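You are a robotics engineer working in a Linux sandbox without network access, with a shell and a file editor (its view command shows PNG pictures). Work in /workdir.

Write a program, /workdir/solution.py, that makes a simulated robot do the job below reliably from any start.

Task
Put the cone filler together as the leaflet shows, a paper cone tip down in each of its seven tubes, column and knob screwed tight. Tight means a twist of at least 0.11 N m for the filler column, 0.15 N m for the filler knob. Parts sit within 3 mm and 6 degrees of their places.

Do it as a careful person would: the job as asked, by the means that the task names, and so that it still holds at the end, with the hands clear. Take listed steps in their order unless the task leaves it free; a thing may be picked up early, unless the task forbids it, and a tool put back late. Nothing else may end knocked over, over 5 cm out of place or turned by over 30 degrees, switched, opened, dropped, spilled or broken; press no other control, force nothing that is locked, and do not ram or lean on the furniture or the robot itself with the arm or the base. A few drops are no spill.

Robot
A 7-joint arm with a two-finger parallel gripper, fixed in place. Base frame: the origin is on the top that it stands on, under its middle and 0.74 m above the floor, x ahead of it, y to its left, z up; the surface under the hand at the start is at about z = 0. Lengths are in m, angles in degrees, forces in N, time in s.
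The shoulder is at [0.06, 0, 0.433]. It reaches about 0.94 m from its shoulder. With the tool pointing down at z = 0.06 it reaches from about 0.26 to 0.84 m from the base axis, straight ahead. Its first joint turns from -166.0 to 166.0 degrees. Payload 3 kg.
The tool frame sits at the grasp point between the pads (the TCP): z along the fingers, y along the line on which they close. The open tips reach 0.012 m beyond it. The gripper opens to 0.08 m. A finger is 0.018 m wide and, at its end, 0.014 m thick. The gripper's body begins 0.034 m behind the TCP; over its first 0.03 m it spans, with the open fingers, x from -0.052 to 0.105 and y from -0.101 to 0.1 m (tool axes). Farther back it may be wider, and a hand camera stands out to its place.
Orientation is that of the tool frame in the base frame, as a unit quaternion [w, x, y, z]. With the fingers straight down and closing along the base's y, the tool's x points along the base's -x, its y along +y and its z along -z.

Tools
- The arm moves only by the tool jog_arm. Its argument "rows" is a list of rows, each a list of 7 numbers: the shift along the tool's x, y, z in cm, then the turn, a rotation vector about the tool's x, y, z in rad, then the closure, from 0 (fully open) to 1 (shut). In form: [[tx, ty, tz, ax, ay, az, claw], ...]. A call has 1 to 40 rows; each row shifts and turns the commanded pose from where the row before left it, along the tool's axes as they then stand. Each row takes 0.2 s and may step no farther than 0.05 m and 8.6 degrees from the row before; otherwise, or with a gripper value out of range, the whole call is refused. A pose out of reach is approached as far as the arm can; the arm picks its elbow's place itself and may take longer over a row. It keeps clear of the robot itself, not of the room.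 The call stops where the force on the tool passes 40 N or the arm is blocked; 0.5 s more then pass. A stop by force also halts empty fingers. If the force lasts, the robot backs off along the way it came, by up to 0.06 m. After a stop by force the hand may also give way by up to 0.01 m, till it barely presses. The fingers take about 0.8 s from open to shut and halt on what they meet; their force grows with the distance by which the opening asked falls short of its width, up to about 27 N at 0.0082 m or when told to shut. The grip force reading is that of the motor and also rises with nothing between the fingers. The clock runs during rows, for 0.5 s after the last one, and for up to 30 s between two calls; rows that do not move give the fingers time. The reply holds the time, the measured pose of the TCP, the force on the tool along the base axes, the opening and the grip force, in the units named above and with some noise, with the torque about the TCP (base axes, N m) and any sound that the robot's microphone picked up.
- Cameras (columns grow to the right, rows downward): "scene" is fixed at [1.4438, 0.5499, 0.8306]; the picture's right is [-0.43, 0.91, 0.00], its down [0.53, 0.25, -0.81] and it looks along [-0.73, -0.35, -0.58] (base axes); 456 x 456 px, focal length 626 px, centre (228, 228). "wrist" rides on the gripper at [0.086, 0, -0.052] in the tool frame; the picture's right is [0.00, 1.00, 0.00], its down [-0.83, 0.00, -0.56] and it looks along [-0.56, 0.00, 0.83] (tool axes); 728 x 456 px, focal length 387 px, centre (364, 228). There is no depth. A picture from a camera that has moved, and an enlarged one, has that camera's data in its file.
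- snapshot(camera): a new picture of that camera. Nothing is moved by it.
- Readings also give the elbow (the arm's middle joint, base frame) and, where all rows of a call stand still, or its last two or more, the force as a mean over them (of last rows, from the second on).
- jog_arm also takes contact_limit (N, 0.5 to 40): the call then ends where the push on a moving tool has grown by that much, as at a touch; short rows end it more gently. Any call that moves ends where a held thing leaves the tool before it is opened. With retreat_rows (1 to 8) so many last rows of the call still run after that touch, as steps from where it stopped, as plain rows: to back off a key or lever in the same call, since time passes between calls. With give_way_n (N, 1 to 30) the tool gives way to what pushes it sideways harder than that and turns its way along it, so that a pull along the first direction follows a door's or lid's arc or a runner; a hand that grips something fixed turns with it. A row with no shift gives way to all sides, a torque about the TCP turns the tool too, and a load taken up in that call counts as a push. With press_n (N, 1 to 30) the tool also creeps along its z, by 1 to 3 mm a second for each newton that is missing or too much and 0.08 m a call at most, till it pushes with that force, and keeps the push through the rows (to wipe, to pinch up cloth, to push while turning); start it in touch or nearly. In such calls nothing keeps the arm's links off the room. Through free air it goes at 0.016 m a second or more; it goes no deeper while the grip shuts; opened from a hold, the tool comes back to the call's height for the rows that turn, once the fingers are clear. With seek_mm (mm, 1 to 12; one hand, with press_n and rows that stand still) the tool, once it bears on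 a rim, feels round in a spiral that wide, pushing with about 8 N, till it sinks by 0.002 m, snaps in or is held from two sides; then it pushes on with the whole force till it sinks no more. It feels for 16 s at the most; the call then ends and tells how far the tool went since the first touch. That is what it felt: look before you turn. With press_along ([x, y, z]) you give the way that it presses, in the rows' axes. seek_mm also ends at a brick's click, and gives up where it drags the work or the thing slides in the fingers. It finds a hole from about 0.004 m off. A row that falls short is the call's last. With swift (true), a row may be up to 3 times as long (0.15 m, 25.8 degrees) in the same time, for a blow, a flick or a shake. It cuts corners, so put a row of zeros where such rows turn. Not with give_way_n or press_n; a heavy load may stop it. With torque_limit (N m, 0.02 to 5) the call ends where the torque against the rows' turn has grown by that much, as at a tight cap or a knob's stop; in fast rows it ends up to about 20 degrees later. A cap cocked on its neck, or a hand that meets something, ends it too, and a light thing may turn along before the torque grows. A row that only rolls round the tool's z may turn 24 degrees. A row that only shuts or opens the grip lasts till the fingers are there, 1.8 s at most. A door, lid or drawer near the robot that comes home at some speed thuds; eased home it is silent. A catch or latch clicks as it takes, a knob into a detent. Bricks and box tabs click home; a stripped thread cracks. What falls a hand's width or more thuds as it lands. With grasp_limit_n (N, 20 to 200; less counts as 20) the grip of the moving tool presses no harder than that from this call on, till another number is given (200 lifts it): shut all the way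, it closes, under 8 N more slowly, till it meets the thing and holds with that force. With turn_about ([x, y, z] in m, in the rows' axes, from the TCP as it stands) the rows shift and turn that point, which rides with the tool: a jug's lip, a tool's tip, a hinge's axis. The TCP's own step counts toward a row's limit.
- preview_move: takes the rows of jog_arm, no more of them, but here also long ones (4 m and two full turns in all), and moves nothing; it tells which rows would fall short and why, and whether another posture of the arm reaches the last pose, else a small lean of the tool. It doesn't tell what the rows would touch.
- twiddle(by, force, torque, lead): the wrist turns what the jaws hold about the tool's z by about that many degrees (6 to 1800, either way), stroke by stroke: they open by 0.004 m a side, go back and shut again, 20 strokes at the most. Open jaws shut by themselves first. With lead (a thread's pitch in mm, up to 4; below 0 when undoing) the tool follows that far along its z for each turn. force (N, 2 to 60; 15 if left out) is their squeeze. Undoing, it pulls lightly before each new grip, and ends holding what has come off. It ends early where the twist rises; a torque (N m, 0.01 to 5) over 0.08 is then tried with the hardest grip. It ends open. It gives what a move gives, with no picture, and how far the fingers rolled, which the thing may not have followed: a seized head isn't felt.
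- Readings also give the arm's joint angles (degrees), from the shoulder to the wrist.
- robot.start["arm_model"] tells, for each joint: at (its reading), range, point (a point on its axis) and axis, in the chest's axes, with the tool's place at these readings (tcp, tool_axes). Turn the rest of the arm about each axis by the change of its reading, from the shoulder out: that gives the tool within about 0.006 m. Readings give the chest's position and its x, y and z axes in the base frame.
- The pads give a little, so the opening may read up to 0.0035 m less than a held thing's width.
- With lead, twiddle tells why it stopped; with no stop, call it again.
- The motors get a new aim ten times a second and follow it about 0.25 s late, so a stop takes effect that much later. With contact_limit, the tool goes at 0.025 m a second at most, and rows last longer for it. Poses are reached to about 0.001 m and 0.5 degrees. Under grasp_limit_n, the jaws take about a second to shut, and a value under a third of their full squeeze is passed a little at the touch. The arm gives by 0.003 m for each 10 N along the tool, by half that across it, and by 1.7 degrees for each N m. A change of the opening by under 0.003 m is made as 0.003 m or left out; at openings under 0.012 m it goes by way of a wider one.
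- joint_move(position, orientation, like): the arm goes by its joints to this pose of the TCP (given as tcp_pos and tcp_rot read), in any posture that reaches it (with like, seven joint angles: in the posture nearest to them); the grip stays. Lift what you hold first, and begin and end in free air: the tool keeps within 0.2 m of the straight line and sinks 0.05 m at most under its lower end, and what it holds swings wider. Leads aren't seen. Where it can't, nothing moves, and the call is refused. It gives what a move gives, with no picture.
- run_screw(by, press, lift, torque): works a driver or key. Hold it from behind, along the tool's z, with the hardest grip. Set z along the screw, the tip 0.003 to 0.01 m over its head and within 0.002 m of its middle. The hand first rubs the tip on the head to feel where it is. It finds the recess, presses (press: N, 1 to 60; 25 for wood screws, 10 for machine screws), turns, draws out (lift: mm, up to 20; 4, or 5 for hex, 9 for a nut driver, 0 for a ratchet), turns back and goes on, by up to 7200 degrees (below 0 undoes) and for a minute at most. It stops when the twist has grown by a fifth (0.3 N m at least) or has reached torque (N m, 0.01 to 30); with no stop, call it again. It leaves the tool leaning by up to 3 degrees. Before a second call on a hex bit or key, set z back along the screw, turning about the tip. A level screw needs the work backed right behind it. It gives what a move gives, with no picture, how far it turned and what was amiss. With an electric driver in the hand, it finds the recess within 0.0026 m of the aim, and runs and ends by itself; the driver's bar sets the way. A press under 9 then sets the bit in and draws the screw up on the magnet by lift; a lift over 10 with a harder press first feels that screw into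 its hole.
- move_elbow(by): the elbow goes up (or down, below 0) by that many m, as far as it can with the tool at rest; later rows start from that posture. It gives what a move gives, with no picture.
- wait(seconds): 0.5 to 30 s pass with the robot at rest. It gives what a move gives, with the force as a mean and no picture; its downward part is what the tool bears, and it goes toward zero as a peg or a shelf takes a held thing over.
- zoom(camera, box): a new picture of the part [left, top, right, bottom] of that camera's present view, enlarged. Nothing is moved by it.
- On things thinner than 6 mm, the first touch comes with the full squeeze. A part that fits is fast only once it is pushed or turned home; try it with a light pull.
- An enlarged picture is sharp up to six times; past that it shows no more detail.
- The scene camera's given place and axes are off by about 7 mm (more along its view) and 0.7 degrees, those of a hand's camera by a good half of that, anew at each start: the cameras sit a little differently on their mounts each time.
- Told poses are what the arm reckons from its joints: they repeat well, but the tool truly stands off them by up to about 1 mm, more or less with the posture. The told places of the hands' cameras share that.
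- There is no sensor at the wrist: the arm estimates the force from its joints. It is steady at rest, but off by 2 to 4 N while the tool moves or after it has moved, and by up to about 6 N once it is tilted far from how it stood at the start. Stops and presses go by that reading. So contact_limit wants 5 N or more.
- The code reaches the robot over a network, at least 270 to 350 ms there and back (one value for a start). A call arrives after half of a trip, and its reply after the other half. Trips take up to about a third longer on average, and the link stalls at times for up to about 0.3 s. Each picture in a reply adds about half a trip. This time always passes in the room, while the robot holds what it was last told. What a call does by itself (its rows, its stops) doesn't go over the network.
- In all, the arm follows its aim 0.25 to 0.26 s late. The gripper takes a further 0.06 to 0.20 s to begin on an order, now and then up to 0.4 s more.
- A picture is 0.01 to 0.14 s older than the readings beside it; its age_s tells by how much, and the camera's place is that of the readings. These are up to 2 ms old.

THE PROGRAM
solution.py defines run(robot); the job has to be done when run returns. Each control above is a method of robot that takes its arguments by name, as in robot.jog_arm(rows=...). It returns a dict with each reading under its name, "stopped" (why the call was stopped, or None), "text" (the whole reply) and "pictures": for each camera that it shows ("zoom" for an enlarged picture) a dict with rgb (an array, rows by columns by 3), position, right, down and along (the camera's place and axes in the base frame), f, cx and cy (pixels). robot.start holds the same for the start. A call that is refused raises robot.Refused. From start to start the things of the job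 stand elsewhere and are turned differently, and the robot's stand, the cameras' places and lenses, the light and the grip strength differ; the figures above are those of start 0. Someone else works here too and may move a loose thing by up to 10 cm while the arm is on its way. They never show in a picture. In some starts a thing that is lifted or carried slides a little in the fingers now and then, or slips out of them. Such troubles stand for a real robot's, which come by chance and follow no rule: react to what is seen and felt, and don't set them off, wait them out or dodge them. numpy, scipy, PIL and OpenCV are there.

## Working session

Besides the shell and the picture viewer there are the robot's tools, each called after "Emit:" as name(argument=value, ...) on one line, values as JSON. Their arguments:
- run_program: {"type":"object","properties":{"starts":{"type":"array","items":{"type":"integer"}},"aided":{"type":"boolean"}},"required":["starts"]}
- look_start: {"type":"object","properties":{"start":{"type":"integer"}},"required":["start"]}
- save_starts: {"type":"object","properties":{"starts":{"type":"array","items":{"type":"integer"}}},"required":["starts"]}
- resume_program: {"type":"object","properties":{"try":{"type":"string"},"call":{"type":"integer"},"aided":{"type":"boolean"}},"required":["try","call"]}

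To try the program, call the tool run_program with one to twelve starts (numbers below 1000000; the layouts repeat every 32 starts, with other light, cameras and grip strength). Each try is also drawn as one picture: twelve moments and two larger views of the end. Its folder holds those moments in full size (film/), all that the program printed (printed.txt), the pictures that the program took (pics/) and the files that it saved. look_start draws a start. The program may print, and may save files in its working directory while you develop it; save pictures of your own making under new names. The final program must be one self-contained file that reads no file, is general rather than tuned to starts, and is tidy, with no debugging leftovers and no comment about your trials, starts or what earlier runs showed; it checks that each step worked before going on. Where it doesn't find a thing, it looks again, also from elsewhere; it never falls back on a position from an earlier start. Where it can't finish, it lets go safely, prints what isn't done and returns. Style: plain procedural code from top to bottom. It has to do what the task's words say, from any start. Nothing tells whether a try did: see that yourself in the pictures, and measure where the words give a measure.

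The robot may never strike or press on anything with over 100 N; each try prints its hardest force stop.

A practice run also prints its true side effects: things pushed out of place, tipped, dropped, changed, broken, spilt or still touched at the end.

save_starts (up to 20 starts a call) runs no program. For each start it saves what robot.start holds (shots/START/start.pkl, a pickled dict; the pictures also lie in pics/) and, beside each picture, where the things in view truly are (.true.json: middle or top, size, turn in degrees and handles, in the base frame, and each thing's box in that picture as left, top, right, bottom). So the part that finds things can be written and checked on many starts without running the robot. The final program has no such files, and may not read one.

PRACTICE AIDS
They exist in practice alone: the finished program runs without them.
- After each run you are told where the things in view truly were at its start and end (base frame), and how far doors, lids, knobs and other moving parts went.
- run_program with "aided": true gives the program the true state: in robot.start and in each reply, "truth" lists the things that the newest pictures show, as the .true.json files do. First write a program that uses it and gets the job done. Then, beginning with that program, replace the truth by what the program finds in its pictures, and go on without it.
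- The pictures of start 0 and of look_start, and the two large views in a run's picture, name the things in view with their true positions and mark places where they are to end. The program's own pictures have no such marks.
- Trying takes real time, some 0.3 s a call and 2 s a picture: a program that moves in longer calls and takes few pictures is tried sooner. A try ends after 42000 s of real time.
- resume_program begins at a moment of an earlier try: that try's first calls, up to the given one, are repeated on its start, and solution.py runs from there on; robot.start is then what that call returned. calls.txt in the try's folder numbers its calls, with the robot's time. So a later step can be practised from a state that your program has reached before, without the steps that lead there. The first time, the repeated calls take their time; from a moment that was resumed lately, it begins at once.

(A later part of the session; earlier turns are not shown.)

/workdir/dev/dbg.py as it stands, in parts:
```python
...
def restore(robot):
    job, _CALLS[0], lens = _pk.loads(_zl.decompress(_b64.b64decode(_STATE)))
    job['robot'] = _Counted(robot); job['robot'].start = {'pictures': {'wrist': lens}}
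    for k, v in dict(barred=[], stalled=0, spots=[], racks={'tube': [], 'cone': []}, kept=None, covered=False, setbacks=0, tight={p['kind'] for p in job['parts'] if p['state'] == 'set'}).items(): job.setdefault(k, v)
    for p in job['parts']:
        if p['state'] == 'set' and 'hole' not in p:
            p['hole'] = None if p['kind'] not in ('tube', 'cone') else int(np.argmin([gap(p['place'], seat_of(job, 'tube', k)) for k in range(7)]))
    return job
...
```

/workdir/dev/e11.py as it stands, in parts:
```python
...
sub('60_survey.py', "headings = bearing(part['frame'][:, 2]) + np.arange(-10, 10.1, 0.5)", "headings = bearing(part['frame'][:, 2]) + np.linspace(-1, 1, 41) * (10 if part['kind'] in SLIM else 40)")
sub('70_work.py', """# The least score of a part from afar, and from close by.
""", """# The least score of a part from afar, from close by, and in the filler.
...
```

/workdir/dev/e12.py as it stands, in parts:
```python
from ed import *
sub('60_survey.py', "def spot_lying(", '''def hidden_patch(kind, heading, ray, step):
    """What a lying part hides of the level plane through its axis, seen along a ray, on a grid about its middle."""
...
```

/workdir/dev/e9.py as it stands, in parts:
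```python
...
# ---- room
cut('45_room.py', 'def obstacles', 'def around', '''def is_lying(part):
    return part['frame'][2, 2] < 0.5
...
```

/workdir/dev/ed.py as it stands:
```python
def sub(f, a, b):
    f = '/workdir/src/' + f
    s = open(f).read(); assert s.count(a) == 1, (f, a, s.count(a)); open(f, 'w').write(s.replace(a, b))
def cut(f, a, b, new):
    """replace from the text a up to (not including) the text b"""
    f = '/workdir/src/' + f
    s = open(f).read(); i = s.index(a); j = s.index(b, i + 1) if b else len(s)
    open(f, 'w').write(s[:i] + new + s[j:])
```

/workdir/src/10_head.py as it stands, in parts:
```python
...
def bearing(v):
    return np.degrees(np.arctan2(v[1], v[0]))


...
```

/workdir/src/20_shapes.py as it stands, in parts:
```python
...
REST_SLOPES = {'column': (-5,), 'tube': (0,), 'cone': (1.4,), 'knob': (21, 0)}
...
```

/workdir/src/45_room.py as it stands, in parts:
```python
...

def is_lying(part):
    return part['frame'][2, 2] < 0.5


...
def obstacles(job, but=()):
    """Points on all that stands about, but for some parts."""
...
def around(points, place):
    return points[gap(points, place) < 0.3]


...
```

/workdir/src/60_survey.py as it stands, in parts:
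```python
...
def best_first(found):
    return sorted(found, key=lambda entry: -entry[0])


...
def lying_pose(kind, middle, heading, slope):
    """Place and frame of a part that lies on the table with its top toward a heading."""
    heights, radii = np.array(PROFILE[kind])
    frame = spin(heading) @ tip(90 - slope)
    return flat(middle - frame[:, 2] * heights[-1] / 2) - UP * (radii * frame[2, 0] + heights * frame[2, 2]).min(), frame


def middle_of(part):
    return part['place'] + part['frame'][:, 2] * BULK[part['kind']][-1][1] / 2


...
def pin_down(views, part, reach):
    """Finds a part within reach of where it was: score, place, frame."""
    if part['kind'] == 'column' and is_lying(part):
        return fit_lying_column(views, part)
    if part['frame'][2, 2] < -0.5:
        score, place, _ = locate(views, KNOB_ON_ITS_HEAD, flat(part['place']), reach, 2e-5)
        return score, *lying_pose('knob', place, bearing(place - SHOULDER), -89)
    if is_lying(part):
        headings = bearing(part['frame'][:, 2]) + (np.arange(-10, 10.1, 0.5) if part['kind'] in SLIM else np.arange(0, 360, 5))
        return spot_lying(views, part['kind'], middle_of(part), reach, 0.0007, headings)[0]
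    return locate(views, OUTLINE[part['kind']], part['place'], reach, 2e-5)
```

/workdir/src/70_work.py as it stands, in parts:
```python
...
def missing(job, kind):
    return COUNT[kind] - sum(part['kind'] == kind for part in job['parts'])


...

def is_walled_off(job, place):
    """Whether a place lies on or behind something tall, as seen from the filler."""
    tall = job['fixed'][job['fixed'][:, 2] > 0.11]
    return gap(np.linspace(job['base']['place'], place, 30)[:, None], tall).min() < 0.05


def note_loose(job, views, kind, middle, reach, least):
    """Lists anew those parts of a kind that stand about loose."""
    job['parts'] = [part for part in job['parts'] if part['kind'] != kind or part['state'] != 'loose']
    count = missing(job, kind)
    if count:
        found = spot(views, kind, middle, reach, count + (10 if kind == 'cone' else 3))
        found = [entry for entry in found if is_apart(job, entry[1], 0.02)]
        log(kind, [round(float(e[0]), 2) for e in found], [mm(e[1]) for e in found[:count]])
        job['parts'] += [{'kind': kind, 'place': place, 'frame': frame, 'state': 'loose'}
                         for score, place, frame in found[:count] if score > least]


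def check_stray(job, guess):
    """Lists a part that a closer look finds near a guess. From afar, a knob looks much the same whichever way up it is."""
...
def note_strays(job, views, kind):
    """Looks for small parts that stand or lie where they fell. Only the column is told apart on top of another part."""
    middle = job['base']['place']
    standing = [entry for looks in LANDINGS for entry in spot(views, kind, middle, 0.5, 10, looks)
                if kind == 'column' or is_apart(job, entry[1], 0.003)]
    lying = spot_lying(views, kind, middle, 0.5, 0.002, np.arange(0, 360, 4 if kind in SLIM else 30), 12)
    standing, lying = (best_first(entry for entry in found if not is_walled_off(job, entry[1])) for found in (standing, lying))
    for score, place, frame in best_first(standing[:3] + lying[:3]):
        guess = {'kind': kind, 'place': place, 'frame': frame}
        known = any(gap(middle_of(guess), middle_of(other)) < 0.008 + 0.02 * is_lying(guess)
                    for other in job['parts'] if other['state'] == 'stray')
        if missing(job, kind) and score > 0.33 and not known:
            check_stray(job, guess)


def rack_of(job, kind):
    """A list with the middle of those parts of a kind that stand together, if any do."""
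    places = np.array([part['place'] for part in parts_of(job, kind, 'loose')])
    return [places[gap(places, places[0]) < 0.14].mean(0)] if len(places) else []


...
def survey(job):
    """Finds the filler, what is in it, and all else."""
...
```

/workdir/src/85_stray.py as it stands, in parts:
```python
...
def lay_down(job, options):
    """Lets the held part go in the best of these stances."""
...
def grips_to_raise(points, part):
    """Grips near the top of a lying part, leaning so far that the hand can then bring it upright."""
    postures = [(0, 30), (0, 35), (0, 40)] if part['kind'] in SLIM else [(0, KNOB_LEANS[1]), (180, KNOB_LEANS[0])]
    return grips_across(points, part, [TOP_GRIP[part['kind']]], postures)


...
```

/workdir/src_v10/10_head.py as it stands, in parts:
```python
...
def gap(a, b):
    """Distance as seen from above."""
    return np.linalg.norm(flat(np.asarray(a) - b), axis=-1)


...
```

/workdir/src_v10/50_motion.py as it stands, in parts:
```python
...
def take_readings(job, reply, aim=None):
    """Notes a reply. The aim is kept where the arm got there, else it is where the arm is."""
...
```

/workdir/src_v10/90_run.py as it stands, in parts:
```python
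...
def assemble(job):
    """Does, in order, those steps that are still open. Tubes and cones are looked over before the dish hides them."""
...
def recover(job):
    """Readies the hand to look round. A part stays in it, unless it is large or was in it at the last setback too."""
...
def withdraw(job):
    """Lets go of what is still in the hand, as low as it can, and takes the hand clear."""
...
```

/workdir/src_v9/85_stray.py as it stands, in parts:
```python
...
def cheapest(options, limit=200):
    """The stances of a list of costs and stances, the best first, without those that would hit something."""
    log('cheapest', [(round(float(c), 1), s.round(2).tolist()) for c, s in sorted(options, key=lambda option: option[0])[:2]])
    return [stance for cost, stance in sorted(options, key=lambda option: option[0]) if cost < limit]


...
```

```bash
cd /workdir; cat src/80_place.py src/85_stray.py src/90_run.py
```

```text
# ---------------------------------------------------------------- putting in

# The twist that the screws are given, and the least that they then have to stand.
TWIST = {'column': (0.16, 0.125), 'knob': (0.22, 0.17)}
LEAD = 0.00125


def holding(job, foot, heading):
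    """The tool's pose that has the held part upright with its foot at a place."""
    axes = tool_axes([0, 0, 0, heading, lean_in_hand(job['held']['turn'])])
    axes = turn(np.cross(axes @ job['held']['turn'][:, 2], UP)) @ axes
    return foot - axes @ job['held']['offset'], axes


def lined_up(job, frame):
    """The headings at which the held part's holes lie over those of a frame."""
    axes = holding(job, np.zeros(3), 0)[1]
    return bearing(frame[:, 0]) - bearing(axes @ job['held']['turn'][:, 0]) + np.arange(7) * PITCH


def carry(job, seat, frame, failed):
    """Brings the held part upright over a seat, by choice not at a heading that has failed; returns the hand's heading."""
    part, height = job['held'], RELEASE[job['held']['kind']][0]
    place = flat(seat) + UP * holding(job, UP * height, 0)[0][2]
    options = seat_stances(job, part, seat, place, lean_in_hand(part['turn']), None if frame is None else lined_up(job, frame))
    options.sort(key=lambda option: option[0] + 5 * sum(abs(wrap(option[1][3] - other)) < 20 for other in failed))
    log('ends', [(round(float(c), 1), s[3:].round().tolist()) for c, s in options[:3]])
    for _, stance in options[:4]:
        if travel(job, stance_of(*holding(job, flat(seat) + UP * OVER_FILLER, stance[3])), depth=OVER_FILLER - height):
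            return stance[3]
    raise Trouble(f"the {part['kind']} could not be brought to the filler")


def steer(job, foot, heading, step=0.003):
    """Takes the held part's foot to a place, aiming off by as much as the arm lags sideways."""
    lag = flat(held_pose(job, job['aim'])[0] - held_pose(job)[0])
    return move(job, *holding(job, foot + lag, heading), step=step, contact_limit=6)


def lower(job, foot, heading, step=0.003):
    """Lowers the held part until its foot is at a place or it meets something twice; tells whether it got there."""
    if not steer(job, foot, heading, step):
        rise(job, 0.002)
        steer(job, foot, heading, step)
    log('lowered', mm(held_pose(job)[0] - foot))
    return held_pose(job)[0][2] < foot[2] + 0.002


def feel_in(job):
    """Feels round with the held part for the hole under it."""
    take_readings(job, job['robot'].jog_arm(rows=[[0] * 6 + [job['claw']]] * 3, press_n=7, seek_mm=4,
                                            press_along=(job['axes'].T @ -UP).tolist()))


def sink(job, foot, heading, step=0.003):
    """Lowers the held part into a hole, and feels for it if it meets the rim; tells whether it went in."""
    arrived = lower(job, foot, heading, step)
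    if arrived or job['held']['kind'] == 'cone':
        return arrived
    feel_in(job)
    reached = held_pose(job)[0]
    log('FELT', mm(reached - foot))
    return reached[2] < foot[2] + 0.002 or lower(job, flat(reached) + UP * foot[2], heading, step)


def find_mouth(job, view, kind, seat):
    """Where this view puts the way in to a seat, and the seat itself. If that is hidden, the filler's rims are checked."""
    base, lean = job['base'], lean_in_hand(job['held']['turn'])
    if kind in ('disc', 'dish') or lean < -35 or (kind == 'cone' and lean > 45):
        outline = np.vstack([OUTLINE['base'][:40], lifted(OUTLINE['disc'][:40], SEAT['disc'])][:1 + is_set(job, 'disc')])
        shown = inside(view, trace(view, outline, base['place'][None], LEVEL)[0]).mean()
        score = search([shrink(view, seat, 0.001)], outline, grid(base['place'], 0.002, 0.0005))[0] * 0.6 / np.clip(shown, 0.01, 0.6)
        log('filler seen', round(shown, 2), round(score, 2))
        if shown > 0.1 and score < 0.3:
            raise Trouble('the filler is not where it was')
        return flat(seat), flat(seat)
    mark = {'column': 'base', 'tube': 'disc', 'cone': 'tube', 'knob': 'dish'}[kind]
    guess = flat(seat if kind == 'cone' else base['place']) + UP * SEAT[mark]
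    score, place, frame = locate([view], OUTLINE[mark], guess, 0.005, 0.0007)
    log('mouth', mark, round(score, 2), mm(place - guess), round(wrap(bearing(frame[:, 0]) - bearing(base['frame'][:, 0]), PITCH), 1))
    if score < (0.25 if mark == 'disc' else 0.45):
        raise Trouble('the filler is not where it was')
    seat = flat(seat + place - guess)
    mouths = flat(place) + HOLES @ frame.T
    return mouths[gap(mouths, seat).argmin()] if kind == 'tube' else seat, seat


def set_on_thread(job, axis, heading):
    """Lowers the held column or knob onto its stud and starts its thread; tells whether it went on.

    The thread pulls the part true with a jerk as it takes, so the hand is centred first.
    """
    kind = job['held']['kind']
    lower(job, axis + UP * SEAT[kind], heading, 0.002)
    if kind == 'knob' or held_pose(job)[0][2] > RELEASE[kind][0] + 0.0025:
        feel_in(job)
    foot = held_pose(job)[0]
    log('FOOT', mm(foot - axis))
    if not -0.005 < foot[2] - RELEASE[kind][0] < 0.0025 or (kind == 'column' and gap(foot, axis) > 0.002):
        return False
    for _ in range(3):
        steer(job, foot if kind == 'knob' else axis + UP * foot[2], heading)
    log('settled', mm(held_pose(job)[0] - axis))
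    down = job['axes'].T @ -UP
    rows = [[*(down * 0.004), *(down * 0.07), job['claw']]] * 20
    take_readings(job, job['robot'].jog_arm(rows=np.array(rows).tolist(), turn_about=job['held']['offset'].tolist()))
    return True


def set_in(job, mouth, seat, heading):
    """Lowers the held part through a mouth to where it is let go; tells whether it got there."""
    kind = job['held']['kind']
    for height in (0.008, 0.003):
        steer(job, mouth + UP * (MOUTH[kind] + height), heading, 0.01)
    if kind in SCREWED:
        return set_on_thread(job, mouth, heading)
    if not sink(job, mouth + UP * (MOUTH[kind] - 0.01), heading):
        return False
    if kind == 'tube':
        lower(job, seat + UP * (BASE_TOP + 0.005), heading, 0.005)
    return sink(job, (seat if kind in SLIM else flat(held_pose(job)[0])) + UP * RELEASE[kind][0], heading, 0.004)


def put_in(job, seat):
    """Brings the held part to its seat and sets it in; returns the hand's heading."""
    part, kind = job['held'], job['held']['kind']
    frame, failed = job['base']['frame'] if kind in ('disc', 'dish') else None, []
    for _ in range(4):
        offset, heading = part['offset'], carry(job, seat, frame, failed)
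        for height in {'column': (0.08, 0.047), 'tube': (0.14, 0.08), 'cone': (0.135,)}.get(kind, (OVER_FILLER,)):
            if height < OVER_FILLER and not lower(job, flat(seat) + UP * height, heading, 0.01):
                part['knocked'] = True
                rise(job, 0.02)
            mouth, seat = find_mouth(job, check_hold(job), kind, seat)
            if np.linalg.norm(part['offset'] - offset) > 0.004:
                break
        else:
            if frame is not None:
                heading += min(wrap(lined_up(job, frame) - heading), key=abs)
            if set_in(job, mouth, seat, heading):
                return heading
            log('NOT IN')
            failed.append(heading)
            part['knocked'] = True
            rise(job, MOUTH[kind] + 0.015 - held_pose(job)[0][2])
    raise Trouble(f'the {kind} would not go in')


def let_go(job, state, opening):
    part = job['held']
    part['place'], part['frame'] = held_pose(job)
    part['state'], job['held'] = state, None
    set_jaws(job, opening)
    return part


def stands_twist(job, twist):
    """Takes hold and turns on; tells whether the twist rose that high."""
    opening = job['reply']['gripper_width']
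    set_jaws(job, 0)
    reply = job['robot'].jog_arm(rows=[[0, 0, 0, 0, 0, 0.035, 1]] * 25, torque_limit=twist)
    take_readings(job, reply)
    set_jaws(job, opening)
    return 'torque' in str(reply['stopped']) or 'twist' in str(reply['stopped'])


def unwind(job, place, heading):
    """Turns the open hand back, against the sense of screwing in, and brings it down to a place."""
    now = stance_of(*job['aim'])[3]
    for share in (0.5, 1.0):
        move(job, place + UP * 0.002, tool_axes([0, 0, 0, now + share * ((heading - now + 60) % 360 - 60), 0]))
    move(job, place, contact_limit=8)


def screw_down(job, part, heading):
    """Turns a part that stands on its thread until it is tight."""
    kind, foot = part['kind'], part['place'].copy()
    wanted, least = TWIST[kind]
    unwind(job, foot + UP * GRIP[kind][0], heading)
    for _ in range(7):
        to_go = (foot[2] - SEAT[kind]) / LEAD * 360
        reply = job['robot'].twiddle(by=float(np.clip(to_go + 200, 450, 900)), force=60, torque=wanted, lead=LEAD * 1000)
        take_readings(job, reply)
        job['claw'] = 1 - reply['gripper_width'] / 0.08
        foot[2] = max(SEAT[kind], foot[2] - reply['fingers rolled'] / 360 * LEAD)
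        unwind(job, foot + UP * GRIP[kind][0], heading)
        if (reply['stopped'] or foot[2] == SEAT[kind]) and stands_twist(job, least):
            job['tight'].add(kind)
            return
    raise Trouble(f'the {kind} did not come tight')


def check_seat(job, part, seat):
    """Draws the hand up and looks whether the part sits in its seat."""
    kind = part['kind']
    rise(job, 0.05 if kind in SLIM else 0.07)
    view = look(job, seat + UP * BULK[kind][-1][1] * 0.9, ENLARGE[kind])
    outline = OUTLINE[kind][:28] if kind == 'cone' else OUTLINE[kind]
    score, place, frame = locate([view], outline, seat, 0.005, 0.0003 if kind == 'cone' else 0.002)
    log('SEATED', kind, round(score, 2), mm(place - seat), round(wrap(bearing(frame[:, 0]) - bearing(job['base']['frame'][:, 0]), PITCH), 1))
    if score < IN_PLACE[kind] - 0.07 or gap(place, seat) > 0.005 or abs(place - seat)[2] > 0.004:
        lose(job, part, 'does not seem to sit right')
    part['place'] = seat
    if kind == 'column':
        _, place, frame = locate([look(job)], OUTLINE['base'], job['base']['place'], 0.005)
        log('base', round(_, 2), mm(place - job['base']['place']), round(wrap(bearing(frame[:, 0]) - bearing(job['base']['frame'][:, 0]), PITCH), 1))
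        job['base'].update(place=place, frame=frame)


# ---------------------------------------------------------------- setting down and taking up again

# How far from its foot a lying part is taken to raise it, and the most that the hand can lean at the knob.
TOP_GRIP = {'column': 0.083, 'tube': 0.094, 'cone': 0.094, 'knob': 0.0185}
KNOB_LEANS = (-22, 42)


def set_down(job):
    """Stands the held part on the table: a slim one on a free spot, any other where it was."""
    part, points = job['held'], obstacles(job)
    kind, height = part['kind'], holding(job, np.zeros(3), 0)[0][2]
    options = [option for spot in (job['spots'] if kind in SLIM else [flat(part['place'])])
               for option in ranked_stances(points, spot + UP * height, GRIP[kind][2], lean_in_hand(part['turn']))[:2]]
    for stance in cheapest(options)[:6]:
        if travel(job, stance_of(*holding(job, flat(stance[:3]) + UP * 0.06, stance[3]))):
            check_hold(job)
            for height, step in ((0.008, 0.01), (0.0005, 0.002)):
                steer(job, flat(stance[:3]) + UP * height, stance[3], step)
            let_go(job, 'stray', GRIP[kind][2])
            stand_up(part)
            rise(job, 0.05)
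            return
    raise Trouble(f'no place was found to set the {kind} down')


def stand_up(part):
    """Notes that a part which was let go has settled upright on the table."""
    part.update(place=flat(middle_of(part)), frame=spin(bearing(part['frame'][:, 0])))


def lay_down(job, options):
    """Lets the held part go in the best of these stances."""
    kind = job['held']['kind']
    for stance in cheapest(options)[:6]:
        if travel(job, raised(stance, 0.04)):
            move(job, stance[:3] + UP * 0.0005, step=0.004, contact_limit=8)
            let_go(job, 'stray', GRIP[kind][2] + 0.01)
            rise(job, 0.04)
            return
    raise Trouble(f'no place was found to lay the {kind}')


def grips_across(points, part, alongs, postures):
    """Costs and stances that take a lying part this far from its foot, with the fingers just above its underside."""
    options, points = [], around(points, part['place'])
    for along, (flip, lean) in itertools.product(alongs, postures):
        x, y, z = part['place'] + part['frame'][:, 2] * along
        underside = max(0.0, z - np.interp(along, *PROFILE[part['kind']]))
        height = underside + 0.0015 + 0.012 * np.cos(np.radians(lean)) + 0.009 * abs(np.sin(np.radians(lean)))
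        stance = np.array([x, y, height, bearing(part['frame'][:, 2]) + flip, lean])
        options.append((crowding(stance, GRIP[part['kind']][2], points) + min(least_strain(raised(stance, 0.07)), 50), stance))
    return options


def grips_to_raise(points, part):
    """Grips near the top of a lying part, leaning so far that the hand can then bring it upright."""
    postures = [(0, 30), (0, 35), (0, 40)] if part['kind'] in SLIM else [(0, KNOB_LEANS[1]), (180, KNOB_LEANS[0])]
    return grips_across(points, part, [TOP_GRIP[part['kind']]], postures)


def lay_elsewhere(job, part):
    """Takes a lying part wherever there is room for it, and lays it where and how it is easier to raise."""
    kind, points, options = part['kind'], obstacles(job, [part]), []
    alongs = [0.055, 0.07, 0.085] if kind in SLIM else [TOP_GRIP[kind]]
    stance = pick_up(job, part, cheapest(grips_across(points, part, alongs, itertools.product((0, 180), (0, 15, 30, -15)))))
    for free, swing in itertools.product(job['spots'], map(spin, range(0, 360, 30))):
        laid = {**part, 'place': free + swing @ (part['place'] - flat(middle_of(part))), 'frame': swing @ part['frame']}
        near = around(points, free)
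        end = moved_with(stance, part, laid)
        room = min(gap(near, middle).min(initial=1.0) - radius for middle, radius, _ in footprint(laid))
        cost = min(cost for cost, _ in grips_to_raise(near, laid)) + crowding(end, 0.04, near) + 50 * np.exp(-room / 0.01)
        options.append((cost, end))
    lay_down(job, options)


def raise_part(job, part):
    """Takes up a lying part. A cone stays in the hand; a tube or the column is stood up, the knob tipped onto its foot."""
    if not cheapest(grips_to_raise(obstacles(job, [part]), part), 30):
        lay_elsewhere(job, part)
    points = obstacles(job, [part])
    stance = pick_up(job, part, cheapest(grips_to_raise(points, part)))
    if part['kind'] == 'knob':
        lean = sum(KNOB_LEANS) - stance[4]
        lay_down(job, [option for spot in job['spots'] for option in ranked_stances(points, spot + UP * 0.023, 0.054, lean)[:2]])
        stand_up(part)
    elif part['kind'] != 'cone':
        set_down(job)


def draw_out(job, dish):
    """Drags the dish away from the robot's foot, with the shut fingers inside its rim."""
    points, options = obstacles(job, [dish]), []
    for heading in bearing(dish['place']) + np.arange(-60, 61, 15):
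        way = spin(heading)[:, 0]
        hook = np.array([*(dish['place'] + way * 0.042)[:2], 0.028, heading, MOST_LEAN['dish']])
        room = gap(points, dish['place'] + way * 0.05).min() - BULK['dish'][0][0]
        options.append((crowding(hook, 0, points) + 50 * np.exp(-room / 0.01), hook))
    set_jaws(job, 0)
    for hook in cheapest(options)[:3]:
        if travel(job, raised(hook, 0.03)) and move(job, hook[:3], step=0.004, contact_limit=8):
            way = spin(hook[3])[:, 0]
            move(job, hook[:3] + way * 0.06, step=0.005, contact_limit=12)
            dish['place'] = flat(job['place']) - way * 0.053
            rise(job, 0.03)
            return


def fetch(job, kind, seat):
    """Gets a part into the hand: strays first, unless the job is stuck."""
    strays, loose = parts_of(job, kind, 'stray'), parts_of(job, kind, 'loose')
    free = (strays or loose) if job['stalled'] < 2 else (loose or strays)
    if not free:
        raise Trouble(f'no {kind} was found')
    part = min(free, key=lambda part: abs(gap(part['place'], SHOULDER) - 0.5))
    if is_lying(part):
        raise_part(job, part)
    if kind == 'dish' and gap(part['place'], 0) < 0.25 and not cheapest(grip_stances(job, part, seat), 20):
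        draw_out(job, part)
    if not job['held']:
        pick_up(job, part, cheapest(grip_stances(job, part, seat)))


# ---------------------------------------------------------------- the job

# Setbacks in a row, with no step gained, after which the job is given up.
PATIENCE = 6


def fit_part(job, kind, hole):
    seat = seat_of(job, kind, hole)
    if job['held'] and job['held']['kind'] != kind:
        set_down(job)
    if not job['held']:
        fetch(job, kind, seat)
    job['tight'].discard(kind)
    heading = put_in(job, seat)
    part = let_go(job, 'set', RELEASE[kind][1])
    part['hole'] = hole
    if kind in SCREWED:
        screw_down(job, part, heading)
    check_seat(job, part, seat)


def retighten(job, part):
    """Goes back to a column or knob that is on its thread but not tight."""
    kind, seat = part['kind'], seat_of(job, part['kind'], None)
    set_jaws(job, RELEASE[kind][1])
    for _, stance in seat_stances(job, part, seat, part['place'] + UP * GRIP[kind][0], 0)[:4]:
        if travel(job, raised(stance, 0.06)):
            screw_down(job, part, stance[3])
            check_seat(job, part, seat)
            return
    raise Trouble(f'the {kind} is out of reach')


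def assemble(job):
    """Does, in order, those steps that are still open. Tubes and cones are looked over before the dish hides them."""
    for k, (kind, hole) in enumerate(STEPS):
        if kind == 'dish' and not job['covered']:
            review_filler(job, job['base']['place'])
            job['covered'] = all(is_set(job, *step) for step in STEPS[:k])
            if not job['covered']:
                raise Trouble('a tube or a cone is missing from the filler')
        if not is_set(job, kind, hole):
            fit_part(job, kind, hole)
        elif kind in SCREWED and kind not in job['tight']:
            retighten(job, part_in(job, kind))


def recover(job):
    """Readies the hand to look round. A part stays in it, unless it is large or was in it at the last setback too."""
    held = job['held']
    if not held:
        set_jaws(job, max(0.024, job['reply']['gripper_width']))
    elif held['kind'] in ('disc', 'dish') or held is job['kept']:
        set_down(job)
    job['kept'] = job['held']


def withdraw(job):
    """Lets go of what is still in the hand, as low as it can, and takes the hand clear."""
    if job['held']:
        with contextlib.suppress(Trouble):
            set_down(job)
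    if job['held']:
        job['held'] = None
        move(job, flat(job['aim'][0]) + UP * 0.02, step=0.01, contact_limit=6)
    set_jaws(job, max(0.03, job['reply']['gripper_width']))
    for stance in way_up(stance_of(*job['aim']), 0.3)[1:]:
        move(job, stance[:3])


def open_steps(job):
    return [kind if hole is None else f'{kind} {hole + 1}' for kind, hole in STEPS
            if not is_set(job, kind, hole) or (kind in SCREWED and kind not in job['tight'])]


def run(robot):
    job = {'robot': robot, 'claw': 0.0, 'mount': np.zeros(6), 'fixed': robot_stand(), 'spots': [], 'barred': [],
           'base': None, 'parts': [], 'racks': {'cone': [], 'tube': []}, 'held': None, 'kept': None, 'tight': set(),
           'covered': False, 'setbacks': 0, 'stalled': 0}
    take_readings(job, robot.start)
    fewest = len(STEPS)
    while open_steps(job) and job['stalled'] < PATIENCE:
        try:
            recover(job)
            survey(job)
            assemble(job)
        except (Trouble, robot.Refused) as trouble:
            print(f'Setback: {trouble}')
            job['setbacks'] += 1
        job['stalled'] = 1 if len(open_steps(job)) < fewest else job['stalled'] + 1
        fewest = min(fewest, len(open_steps(job)))
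    withdraw(job)
    print('Not done: ' + ', '.join(open_steps(job)) if open_steps(job) else 'The cone filler is put together.')
```

```bash
cd /workdir; cat dev/mk.py; echo ------; cat dev/y1.py; echo ------; cat dev/z1.py; echo -----; cat dev/x21.py; echo ----; cat dev/dbg.py; echo ----; cat dev/n4.py; echo ----; cat dev/n8.py; echo ---; cat dev/n9.py; echo ---; cat dev/ed.py; cat dev/xlib.py | head -80
```

```text
import sys, glob, pickle, zlib, base64
s = ''.join(open(f).read() for f in sorted(glob.glob('/workdir/src/[0-9]*.py'))) + open('/workdir/dev/dbg.py').read() + (open('/workdir/dev/y1.py').read() if sys.argv[1] != 'y1' else '')
if len(sys.argv) > 2:
    f = glob.glob(f'/workdir/runs/{sys.argv[2]}*/mark_{sys.argv[3]}.pkl')[0]; b = open(f, 'rb').read()
    print(f, 'call', pickle.loads(b)[1]); s += '_STATE = %r\n' % base64.b64encode(zlib.compress(b))
open('/workdir/solution.py', 'w').write(s + open(f'/workdir/dev/{sys.argv[1]}.py').read())
------
_fit, _survey, _recover, _run0 = fit_part, survey, recover, run
def fit_part(job, kind, hole):
    log('STEP', kind, hole)
    try: _fit(job, kind, hole)
    except Trouble as t:
        log('TROUBLE', t); mark(job, 'trouble%d' % _CALLS[0]); raise
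    mark(job, '%s%s' % (kind, '' if hole is None else hole))
def survey(job):
    try: _survey(job)
    except Trouble as t:
        log('TROUBLE', t); raise
    mark(job, 'stock%d' % _CALLS[0] if job['setbacks'] else 'survey')
def go_on(job, first=0):
    for job['setbacks'] in range(first, 8):
        try:
            if job['setbacks']: recover(job); survey(job)
            assemble(job); print('done'); break
        except Trouble as trouble: print('Setback:', trouble)
def guarded(f):
    def g(robot):
        import traceback
        try: f(robot)
        except Exception: log(traceback.format_exc()); print('EXC', traceback.format_exc()[-400:])
    return g
run = guarded(lambda robot: _run0(_Counted(robot)))
------

def put_in(job, seat):
    rng = np.random.default_rng(int(abs(job['base']['place'][0]) * 1e7) % 100003)
    u = rng.uniform()
    h = rng.uniform(0.02, 0.13) if u < 0.3 else 0.14
    for s in way_up(stance_of(*job['aim']), job['aim'][0][2] + h)[1:]: move(job, s[:3])
    way = flat(seat - job['aim'][0]); n = int(np.linalg.norm(way) / 0.016)
    k = 0 if u < 0.3 else int(rng.uniform(0, 0.95) * n)
    step = job['aim'][1].T @ (unit(way) * 0.016 if u >= 0.3 else UP * 0.012 + unit(way) * 0.002) * 100
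    rows = [[*step, 0, 0, 0, 1.0]] * (k + 1) + [[*step, 0, 0, 0, 0.6]] * 3
    part = job['held']; job['held'] = None; job['claw'] = 0.6
    take_readings(job, job['robot'].jog_arm(rows=np.array(rows).tolist()))
    log('DROP', round(u, 2), round(h, 3), k, n, mm(job['place']))
    job['dropped'] = flat(job['place']); forget(job, part); job['setbacks'] += 1
    mark(job, 'drop')
    log('VIEWS', _N[0]); overviews(job, job['base']['place']); log('CLOSE', _N[0]); closer_views(job, job['dropped'] + UP * 0.04, 0.36, 1.0, 3)
    raise SystemExit
@guarded
def run(robot):
    try: _run0(_Counted(robot))
    except SystemExit: pass
-----
@guarded
def run(robot):
    job = restore(robot)
    take_readings(job, job['robot'].wait(seconds=0.5))
    go_on(job)
----


import pickle as _pk, time as _time, base64 as _b64, zlib as _zl
_N = [0]; _CALLS = [0]; _T0 = _time.process_time()
np.set_printoptions(precision=4, suppress=True, linewidth=200)
def log(*a):
    with open('log.txt', 'a') as f: print(*a, file=f)
def keep(view, name, **more):
    d = {k: view[k] for k in ('rgb', 'eye', 'axes', 'f', 'cx', 'cy', 'tool', 'blind') if k in view}
    d.update(more)
    _pk.dump(d, open('%03d_%s.pkl' % (_N[0], name), 'wb')); _N[0] += 1
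def mm(v): return np.round(np.asarray(v) * 1000, 1).tolist()
class _Counted:
    def __init__(s, r): s.last = ''; s.truth = None; s._r = r; s.start = r.start; s.Refused = r.Refused
    def __getattr__(s, n):
        f = getattr(s._r, n)
        def g(**k):
            try: r = f(**k)
            except s._r.Refused as e:
                log('  REFUSED', n, str(e)[:150]); raise
            _CALLS[0] += 1; s.last = n
            if r.get('pictures'): s.truth = r.get('truth')
            if n in ('twiddle',) or k.get('seek_mm') or 'ound' in r['text'] or 'heard' in r['text']: log('  TEXT', n, ' | '.join(l for l in r['text'].split('\n') if l.split(':')[0] not in ('clock','tcp_pos','tcp_rot','contact_force','moment','gripper_width','finger_force','joint angles','elbow','chest position','chest axes')))
            return r
        return g
def mark(job, name):
    d = {k: v for k, v in job.items() if k != 'robot'}
    d['reply'] = {k: v for k, v in d['reply'].items() if k != 'pictures'}
    _pk.dump((d, _CALLS[0], {k: job['robot'].start['pictures']['wrist'][k] for k in ('f', 'cx', 'cy')}), open('mark_%s.pkl' % name, 'wb')); log('MARK', name, _CALLS[0], 'cpu %.0f' % (_time.process_time() - _T0))
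def restore(robot):
    job, _CALLS[0], lens = _pk.loads(_zl.decompress(_b64.b64decode(_STATE)))
    job['robot'] = _Counted(robot); job['robot'].start = {'pictures': {'wrist': lens}}
    for k, v in dict(barred=[], stalled=0, spots=[], racks={'tube': [], 'cone': []}, kept=None, covered=False, setbacks=0, tight={p['kind'] for p in job['parts'] if p['state'] == 'set'}).items(): job.setdefault(k, v)
    for p in job['parts']:
        if p['state'] == 'set' and 'hole' not in p:
            p['hole'] = None if p['kind'] not in ('tube', 'cone') else int(np.argmin([gap(p['place'], seat_of(job, 'tube', k)) for k in range(7)]))
    return job
_take = take_readings
def take_readings(job, reply, aim=None):
    r = reply
    try: ok = _take(job, reply, aim)
    except Trouble:
        log('  #%d LOST t%.0f' % (_CALLS[0], r['clock']), mm(job['place']), r['gripper_width'], r['stopped']); raise
    log('  #%d %s t%.0f' % (_CALLS[0], getattr(job['robot'], 'last', '')[:4], r['clock']), np.round(stance_of(job['place'], job['axes']) * [1000, 1000, 1000, 1, 1], 1).tolist(), 'q', np.round(r['joint angles']).astype(int).tolist(), 'F', r['contact_force'], 'M', r['moment'], 'w', r['gripper_width'], r['finger_force'], '' if ok else 'NOT', r['stopped'] or '')
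    return ok
_look = look
def look(job, *a, **k):
    v = _look(job, *a, **k); log('  look', _N[0]); tr = job['robot'].truth; keep(v, 'look', parts=job.get('parts'), mount=job['mount'], truth=tr)
    if tr and job['held']:
        th = tr['things'] if isinstance(tr, dict) else tr
        foot, frame = held_pose(job); mid = foot + frame[:, 2] * BULK[job['held']['kind']][-1][1] / 2
        t = min(th, key=lambda t: np.linalg.norm(np.array(t.get('centre', [9, 9, 9])) - mid))
        d = (np.array(t['centre']) - mid)
        log('  true', t['name'], mm(job['axes'].T @ d), 'tilt', t.get('tilt'), 'OFF' * int(np.linalg.norm(d) > 0.0028))
    return v
----
from lib import *
import re
from multiprocessing import Pool
def cases():
    out=[]
    for r in sorted(glob.glob('/workdir/runs/063*')):
        try: t=open(r+'/log.txt').read()
        except: continue
        a=int(re.search(r'VIEWS (\d+)',t)[1]); k=int(re.search(r'CLOSE (\d+)',t)[1]); n=len(glob.glob(r+'/*look.pkl'))
        out.append((r,range(a,k),range(k,n),'drop'))
    out.append(('/workdir/runs/056_start72',range(18,22),range(22,25),'survey'))
    out.append(('/workdir/runs/062_start19',range(20,24),range(24,27),'survey'))
    return out
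def get(c):
    L=lambda ks:[load(c[0]+'/%03d_look.pkl'%k) for k in ks]
    return L(c[1]),L(c[2]),pickle.load(open(c[0]+'/mark_%s.pkl'%c[3],'rb'))[0]
W=HELD_OUTLINE['column']
SIDE=np.vstack([flanks(0.004,0.036,0.0117,0.0117,4),flanks(0.046,0.088,0.007,0.007,4),flanks(0.1,0.124,0.004,0.004,3)])
def poses(views,outline,middles,headings,slopes):
    frames=[spin(h)@tip(90-s) for h in headings for s in slopes]
    return sorted((search(views,outline,middles-f[:,2]*0.065,f) for f in frames),key=lambda e:-e[0])
def fit(views,place,frame,free=1.0):
    mid=place+frame[:,2]*0.065
    def pose(v):
        f=spin(v[3])@frame@tip(v[4]); return v[:3]-f[:,2]*0.065,f
    v,_=fit_edges(lambda v:[(w,W,*pose(v)) for w in views],[*mid,0,0],[0.003,0.003,0.004*free,3,5*free])
    return pose(v)
def desc(e): return '%.2f %s h%.0f s%.0f'%(e[0],np.round((e[1]+e[2][:,2]*0.065)*1000).astype(int).tolist(),bearing(e[2][:,2]),np.degrees(np.arcsin(e[2][2,2])))
def one(c):
    far,close,job=get(c); base=job['base']['place']; t=time.time()
    co=[shrink(v,base,0.002) for v in far]
    cells=grid(flat(base),0.3,0.003); ms=[]
    for z in (0.012,0.023,0.034):
        p=cells+UP*z
        other=sum(colour_share(far,k,p) for k in ('table','yellow','green'))
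        ms.append(p[(other<0.6)&~(gap(p[:,:,None],job['fixed'][::7])<0.0).any(2)] if 0 else p[other<0.6])
    ms=np.vstack(ms); n=len(ms)
    ly=poses(co,SIDE,ms,range(0,360,6),[0]); t1=time.time()-t
    cells=grid(flat(base),0.3,0.002)
    up=[search(co,W[::2],cells+UP*z) for z in (0,0.01,0.022)]; t2=time.time()-t-t1
    return f'{c[0][-7:]} n{n} t{t1:.0f} {t2:.0f}\n  L '+' | '.join(desc(e) for e in ly[:4])+'\n  U '+' | '.join(desc(e) for e in up)
if __name__=='__main__':
    cv2.setNumThreads(1)
    with Pool(2) as p:
        for o in p.imap(one,cases()[:4]): print(o,flush=True)
----
from n4 import *
def one(c):
    far,close,job=get(c); base=job['base']['place']; t=time.time(); out=c[0][-7:]
    F=[e for e in spot_lying(far,'column',base,0.5,0.002,np.arange(0,360,4),5) if not is_walled_off(job,e[1])]
    out+=' t%.0f'%(time.time()-t)
    for e in F[:3]:
        g={'kind':'column','place':e[1],'frame':e[2]}; t=time.time()
        R=[fit_lying_column(vs,g) for vs in (close[:2],close[1:])]
        out+='\n  '+desc(e)+' -> '+' | '.join(desc(r) for r in R)+' t%.1f'%(time.time()-t)
    return out
if __name__=='__main__':
    cv2.setNumThreads(1)
    with Pool(2) as p:
        for o in p.imap(one,cases()): print(o,flush=True)
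---
from n4 import *
for c in cases():
    far,close,job=get(c); job['parts']=[p for p in job['parts'] if p['kind']!='column']
    clutter,_=map_table(far,job['base']['place'],job['parts'])
    F=spot_lying(far,'column',job['base']['place'],0.5,0.002,np.arange(0,360,4),7)
    print(c[0][-7:],' | '.join('%.2f '%e[0]+' '.join('%3.0f'%(gap(clutter[clutter[:,2]>z],p).min()*1000) for p in (e[1],e[1]+e[2][:,2]*0.065) for z in (0.11,0.05)) for e in F),flush=True)
---
def sub(f, a, b):
    f = '/workdir/src/' + f
    s = open(f).read(); assert s.count(a) == 1, (f, a, s.count(a)); open(f, 'w').write(s.replace(a, b))
def cut(f, a, b, new):
    """replace from the text a up to (not including) the text b"""
    f = '/workdir/src/' + f
    s = open(f).read(); i = s.index(a); j = s.index(b, i + 1) if b else len(s)
    open(f, 'w').write(s[:i] + new + s[j:])
import pickle
import numpy as np
from scipy.spatial.transform import Rotation as Rot

S = {'n': 0}
CAM_P = np.array([0.086, 0, -0.052])
CAM_A = np.array([-0.5632, 0, 0.8263])

def pose(r):
    w, x, y, z = r['tcp_rot']
    return np.array(r['tcp_pos'], float), Rot.from_quat([x, y, z, w]).as_matrix()

def quat(R):
    x, y, z, w = Rot.from_matrix(R).as_quat()
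    return [float(w), float(x), float(y), float(z)]

def down(yaw, lean=0.0):
    return Rot.from_euler('z', yaw, degrees=True).as_matrix() @ np.diag([-1., 1, -1]) @ Rot.from_euler('y', lean, degrees=True).as_matrix()

def rows_to(p0, R0, p, R, claw, step=0.04, turn=8.0):
    rv = Rot.from_matrix(R0.T @ R).as_rotvec()
    n = int(max(1, np.ceil(np.linalg.norm(p - p0) / step), np.ceil(np.degrees(np.linalg.norm(rv)) / turn)))
    rows = []
    for k in range(n):
        Rk = R0 @ Rot.from_rotvec(rv * k / n).as_matrix()
        rows.append([float(v) for v in (*(Rk.T @ (p - p0) / n * 100), *(rv / n), claw)])
    return rows

def note(r):
    if 'tcp_pos' in r:
        S['r'] = r
    return r

def go(robot, p, R, claw=None, step=0.04, turn=8.0, **kw):
    if claw is not None:
        S['claw'] = claw
    p0, R0 = pose(S['r'])
    rows = rows_to(p0, R0, np.array(p, float), R, S.get('claw', 0), step, turn)
    for i in range(0, len(rows), 40):
        r = note(robot.jog_arm(rows=rows[i:i + 40], **kw))
    p1, R1 = pose(r)
    print('go', np.round(p, 4), 'err mm', np.round((p1 - p) * 1000, 1), 'deg', np.round(Rot.from_matrix(R1 @ R.T).as_rotvec(degrees=True), 2), 'F', r['contact_force'], 'M', r['moment'], 'w', r['gripper_width'], r['finger_force'], r['stopped'], r['joint angles'], 't', r['clock'])
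    return r

def view(target, yaw, dist, lean=0.0):
    R = down(yaw, lean)
    cam = np.array(target) - R @ CAM_A * dist
    return cam - R @ CAM_P, R

def save(r, name):
    d = {k: v for k, v in S['r'].items() if k != 'pictures'}
    d['pictures'] = r['pictures']
    d['truth'] = r.get('truth')
    pickle.dump(d, open('%03d_%s.pkl' % (S['n'], name), 'wb'))
    S['n'] += 1

def zoomc(robot, k, name, cx=364, cy=228):
    w, h = 364 / k, 228 / k
    r = robot.zoom(camera='wrist', box=[cx - w, cy - h, cx + w, cy + h])
    save(r, name)
    return r
```

```bash
cd /workdir; cat dev/lib.py; cat dev/st.py; ls -d */ | head -30; ls runs 2>/dev/null | tail -30
```

```text
import glob, pickle, json, time, sys
from PIL import Image
def log(*a): pass
def mm(v): return np.round(np.asarray(v) * 1000, 1).tolist()
for f in sorted(glob.glob('/workdir/src/[0-9]*.py')): exec(compile(open(f).read(), f, 'exec'))
def overlay(view, items, sc=1):
    im = cv2.resize(view['rgb'], None, fx=sc, fy=sc, interpolation=cv2.INTER_CUBIC)
    for o, p, F in items:
        for u in trace(view, o, np.array(p)[None], F)[0][0]:
            if abs(u).max() < 5000: cv2.circle(im, (int((u[0] + .5) * sc), int((u[1] + .5) * sc)), 1, (0, 255, 255), -1)
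    return im
def show(ims, cols=2, sc=1, name='m'):
    if sc != 1: ims = [cv2.resize(i, None, fx=sc, fy=sc, interpolation=cv2.INTER_AREA) for i in ims]
    w = max(i.shape[1] for i in ims); h = max(i.shape[0] for i in ims)
    M = Image.new('RGB', (w * cols, h * ((len(ims) + cols - 1) // cols)))
    for k, i in enumerate(ims): M.paste(Image.fromarray(i), (w * (k % cols), h * (k // cols)))
    M.save(f'/workdir/tmp/{name}.png')
def truth(i, name):
    return [t for t in json.load(open(f'/workdir/shots/{i % 32}/pics/000_scene.true.json'))['things'] if t['name'] == name]
def load(f, mount=None):
    d = pickle.load(open(f, 'rb'))
    eye, axes = (d['eye'], d['axes']) if mount is None else camera_pose(*d['tool'], mount)
    return {**d, **make_view({'rgb': d['rgb'], 'f': d['f'], 'cx': d['cx'] if 'cx' in d else d['centre'][0] + .5, 'cy': d['cy'] if 'cy' in d else d['centre'][1] + .5}, eye, axes, d.get('blind', ()))}
import sys,glob,re,collections,numpy as np
D=collections.defaultdict(list)
for r in sys.argv[1:]:
  for f in glob.glob(f'/workdir/runs/{r}*/log.txt'):
    for l in open(f):
        m=re.match(r'(SEATED|sight|mouth|filler seen|review|stray) ?(\w+)?(?: None| \d)? (?:[\d.]+ )?([\d.]+) ?(\[.*?\])?',l) if not l.startswith('held') else re.match(r'(held) (\w+) \d score ([\d.]+) moved (\[.*?\])',l)
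        if m: D[m[1],m[2] if m[1]!='filler seen' else ''].append((float(m[3]), eval(m[4]) if m[4] else [0,0,0]))
for k in sorted(D):
    s=np.array([x[0] for x in D[k]]); o=np.array([x[1] for x in D[k]])
    print('%-18s n%3d low'%(' '.join(k),len(s)),np.sort(s)[:4],'med %.2f'%np.median(s),'xy',np.sort(np.hypot(o[:,0],o[:,1]))[-3:].round(1),'z',np.percentile(o[:,2],[0,100]))
dev/
pics/
runs/
shots/
src/
src_v1/
src_v10/
src_v2/
src_v3/
src_v4/
src_v5/
src_v6/
src_v7/
src_v8/
src_v9/
start0/
tmp/
057_start34
057_start37
057_start41
057_start47
057_start70
057_start99
058_start141
059_start141
060_start141
061_start102
061_start107
061_start108
061_start98
062_start16
062_start17
062_start18
062_start19
062_start20
062_start21
063_start32
063_start33
063_start35
063_start38
063_start42
063_start44
063_start48
063_start49
063_start51
063_start52
063_start53
```

```bash
cd /workdir; export OMP_NUM_THREADS=1 OPENBLAS_NUM_THREADS=1; ls runs/062_start17 | grep -v look | head -50; grep -n "knob" runs/062_start17/log.txt | head -30; cd dev; timeout 550 python3 n9.py
```

```text
calls.txt
film
film.png
log.txt
mark_column.pkl
mark_cone0.pkl
mark_cone1.pkl
mark_cone2.pkl
mark_cone3.pkl
mark_cone4.pkl
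mark_cone5.pkl
mark_cone6.pkl
mark_disc.pkl
mark_dish.pkl
mark_knob.pkl
mark_stock117.pkl
mark_stock503.pkl
mark_survey.pkl
mark_trouble480.pkl
mark_trouble84.pkl
mark_tube0.pkl
mark_tube1.pkl
mark_tube2.pkl
mark_tube3.pkl
mark_tube4.pkl
mark_tube5.pkl
mark_tube6.pkl
pics
printed.txt
solution.py
46:knob [0.87, 0.43] [[394.9, 316.9, 0.0]]
171:knob [0.81, 0.35] [[394.8, 317.0, 0.0]]
193:stray knob 0.82 [396.1, 317.3, 12.5] False
841:STEP knob None
845:TROUBLE the knob is out of reach
873:review knob None 0.24 [0.5, -1.0, 11.0]
874:knob [0.84, 0.32, 0.3, 0.3, 0.27, 0.26, 0.25] [[394.8, 317.0, 0.0]]
881:stray knob 0.83 [395.9, 317.3, 12.5] False
883:STEP knob None
891:sight knob 0.84 [0.2, -0.1, 0.0] [396.1, 317.2, -0.0]
894:sight knob 0.86 [-0.3, 1.0, 0.0] [395.8, 318.1, -0.0]
904:held knob 1 score 0.27 moved [-0.2, -0.0, -0.1] turned [ 0.  0. -0.] offset [-0.4, -0.0, 19.7] 
944:SEATED knob 0.82 [0.7, -0.4, 0.5] 11.1
945:MARK knob 547 cpu 88
start32 0.61 364 334 303 273 | 0.45  48  19  79  54 | 0.44  78  51  52  24 | 0.42  55  25  59  30 | 0.42  45  23  52  34 | 0.40 157 127 102  77 | 0.39  57  34  48  28
start33 0.57 269 239 332 302 | 0.45  37  17  65  37 | 0.40  59  43  50  20 | 0.40  42  32  14  10 | 0.40  75  45  61  34 | 0.40  63  35  42  22 | 0.39  44  15  53  39
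start35 0.46  54  22  42  25 | 0.45  77  48  52  22 | 0.44  56  26  63  28 | 0.43  48  17  82  52 | 0.39  62  31  61  27 | 0.39  49  39  44  24 | 0.39  62  46  60  30
start38 0.70 297 267 261 230 | 0.46  64  44  54  25 | 0.45  54  28  64  36 | 0.41  49  19  70  50 | 0.41  64  46  52  22 | 0.39 137 112 196 166 | 0.39  52  22  57  42
start42 0.47  42  30  66  47 | 0.41  56  26  64  44 | 0.40  66  48  58  28 | 0.39  53  34  50  30 | 0.38  52  22  59  42 | 0.37   3   3  24   4 | 0.36  56  39  56  26
start44 0.47  41  20  81  48 | 0.43  22   4  78  46 | 0.43  88  53 139 103 | 0.41  78  47  47  26 | 0.41  68  38  65  36 | 0.41  49  19  61  48 | 0.40  60  50  54  24
start48 0.57 401 118 337 183 | 0.49 460 255 433 217 | 0.47  53  25  52  23 | 0.43  42  27  46  26 | 0.40  73  55  46  20 | 0.40  56  33  57  30 | 0.40 498 153 450 122
start49 0.51 206 175 255 224 | 0.42  44  13  80  51 | 0.41  50  25  52  30 | 0.39  53  32  58  34 | 0.36  37  17  39  22 | 0.36   5   5  34  30 | 0.34 279 248 228 196
start51 0.52  93  85 119  98 | 0.44  55  31  81  52 | 0.42 152 124 179 157 | 0.40  92  72 132 108 | 0.38 131 109  99  87 | 0.38  76  46  60  28 | 0.38  47  19  76  56
start52 0.48 104  86 123 104 | 0.47 281 243 269 227 | 0.42  51  26  67  44 | 0.41 148 128 181 160 | 0.39 267 225 272 233 | 0.39  74  45  57  30 | 0.39  51  26  65  34
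start53 0.41  48  21  74  47 | 0.40  55  30  65  34 | 0.39  74  47  52  25 | 0.38  55  26  53  34 | 0.36  59  28  58  32 | 0.33   4   4  16   2 | 0.33  60  29 124  93
start72 0.60 445  55 388 113 | 0.40  58  43  70  34 | 0.38 458 231 417 205 | 0.37  33  10  64  37 | 0.37  54  24  61  43 | 0.37  74  39  56  35 | 0.36  48  18  64  50
start19 0.49  62  55  93  68 | 0.45  55  31  75  45 | 0.42 121 102 159 133 | 0.40 112  84  69  54 | 0.40  47  19  78  58 | 0.40  71  42  62  30 | 0.39  76  54  51  23
```

```bash
cd /workdir; cp -r src src_v11; cat > tmp/p1.py <<'EOF'
import sys; sys.path.insert(0,'/workdir/dev')
from ed import *
cut('70_work.py','def is_walled_off','def note_loose','''def is_walled_off(job, part):
    """Whether a part would be at or behind something tall, as seen from the filler."""
    lines = np.linspace(job['base']['place'], [part['place'], middle_of(part)], 30).reshape(-1, 1, 3)
    return gap(lines, job['fixed'][job['fixed'][:, 2] > 0.05]).min() < 0.04


''')
cut('70_work.py','    standing, lying = (best_first(','def rack_of','''    likely = []
    for found in (standing, lying):
        guesses = [(score, {'kind': kind, 'place': place, 'frame': frame}) for score, place, frame in best_first(found)]
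        likely += [(score, guess) for score, guess in guesses if score > 0.33 and not is_walled_off(job, guess)][:3]
    for _, guess in best_first(likely):
        known = any(gap(middle_of(guess), middle_of(other)) < 0.008 + 0.02 * is_lying(guess)
                    for other in job['parts'] if other['state'] == 'stray')
        if missing(job, kind) and not known:
            check_stray(job, guess)


''')
cut('85_stray.py','    for free, swing in itertools.product(job','        near = around(points, free)','''    for free, heading in itertools.product(job['spots'], range(0, 360, 30)):
        place, frame = lying_pose(kind, free, heading, slope_of(part))
        laid = {**part, 'place': place, 'frame': frame}
''')
sub('85_stray.py','''        options.append((cost, end))
    lay_down(job, options)
''','''        options.append((cost, end))
    lay_down(job, options)
    if kind == 'column':
        part['place'], part['frame'] = lying_pose(kind, middle_of(part), bearing(part['frame'][:, 2]), *REST_SLOPES[kind])
''')
sub('85_stray.py','''    if not cheapest(grips_to_raise(obstacles(job, [part]), part), 30):
''','''    propped = part['kind'] == 'column' and slope_of(part) < -10
    if propped or not cheapest(grips_to_raise(obstacles(job, [part]), part), 30):
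''')
sub('45_room.py','''def is_lying(part):
    return part['frame'][2, 2] < 0.5
''','''def slope_of(part):
    return np.degrees(np.arctan2(part['frame'][2, 2], gap(part['frame'][:, 2], 0)))


def is_lying(part):
    return slope_of(part) < 30
''')
sub('60_survey.py',"if part['frame'][2, 2] < -0.5:","if slope_of(part) < -30:")
EOF
python3 tmp/p1.py
cat > dev/x22.py <<'EOF'

_fit2 = fit_part
def fit_part(job, kind, hole):
    if kind != 'column': raise SystemExit
    _fit2(job, kind, hole)
@guarded
def run(robot):
    job = restore(robot)
    take_readings(job, job['robot'].wait(seconds=0.5))
    try:
        for job['setbacks'] in range(1, 5):
            try: recover(job); survey(job); assemble(job)
            except Trouble as trouble: print('Setback:', trouble)
    except SystemExit: print('column done', job['tight'])
    withdraw(job)
EOF
python3 dev/mk.py x22 063_start32 drop
```

```text
/workdir/runs/063_start32/mark_drop.pkl call 50
```

Emit:
resume_program(try="063_start32", call=50)

```text
start 32: the program ran to its end; ended at 497 s after 185 calls; force stops 0; side effects: none; picture: runs/064_start32/film.png
truly, at the start (base frame, m): filler base middle [0.488, 0.069, 0.017], turned 178.0 degrees; guide disc middle [0.732, 0.034, 0.011], turned 113.0 degrees; cone tube middle [0.822, 0.222, 0.059], turned -175.0 degrees; paper cone middle [0.339, 0.272, 0.061], turned -177.0 degrees; cone tube middle [0.78, 0.219, 0.059], turned -175.0 degrees; paper cone middle [0.297, 0.27, 0.061], turned -177.0 degrees; cone tube middle [0.738, 0.215, 0.059], turned -175.0 degrees; paper cone middle [0.255, 0.268, 0.061], turned -177.0 degrees; cone tube middle [0.696, 0.212, 0.059], turned -175.0 degrees; paper cone middle [0.213, 0.266, 0.061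], turned -177.0 degrees; cone tube middle [0.805, 0.17, 0.059], turned -175.0 degrees; paper cone middle [0.32, 0.221, 0.061], turned -177.0 degrees; cone tube middle [0.763, 0.167, 0.059], turned -175.0 degrees; paper cone middle [0.278, 0.219, 0.061], turned -177.0 degrees; cone tube middle [0.721, 0.164, 0.059], turned -175.0 degrees; paper cone middle [0.236, 0.217, 0.061], turned -177.0 degrees
truly, at the end (base frame, m): filler base middle [0.488, 0.069, 0.017], turned 178.0 degrees; guide disc middle [0.732, 0.034, 0.011], turned 113.0 degrees; cone tube middle [0.822, 0.222, 0.059], turned -175.0 degrees; paper cone middle [0.339, 0.272, 0.061], turned -177.0 degrees; cone tube middle [0.78, 0.219, 0.059], turned -175.0 degrees; paper cone middle [0.297, 0.27, 0.061], turned -177.0 degrees; cone tube middle [0.738, 0.215, 0.059], turned -175.0 degrees; paper cone middle [0.255, 0.268, 0.061], turned -177.0 degrees; cone tube middle [0.696, 0.212, 0.059], turned -175.0 degrees; paper cone middle [0.213, 0.266, 0.061], turned -177.0 degrees; cone tube middle [0.805, 0.17, 0.059], turned -175.0 degrees; paper cone middle [0.32, 0.221, 0.061], turned -177.0 degrees; cone tube middle [0.763, 0.167, 0.059], turned -175.0 degrees; paper cone middle [0.278, 0.219, 0.061], turned -177.0 degrees; cone tube middle [0.721, 0.164, 0.059], turned -175.0 degrees; paper cone middle [0.236, 0.217, 0.061], turned -177.0 degrees
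Setback: the jaws missed the column
Setback: the jaws missed the column
Setback: the jaws missed the column
Setback: the jaws missed the column
```

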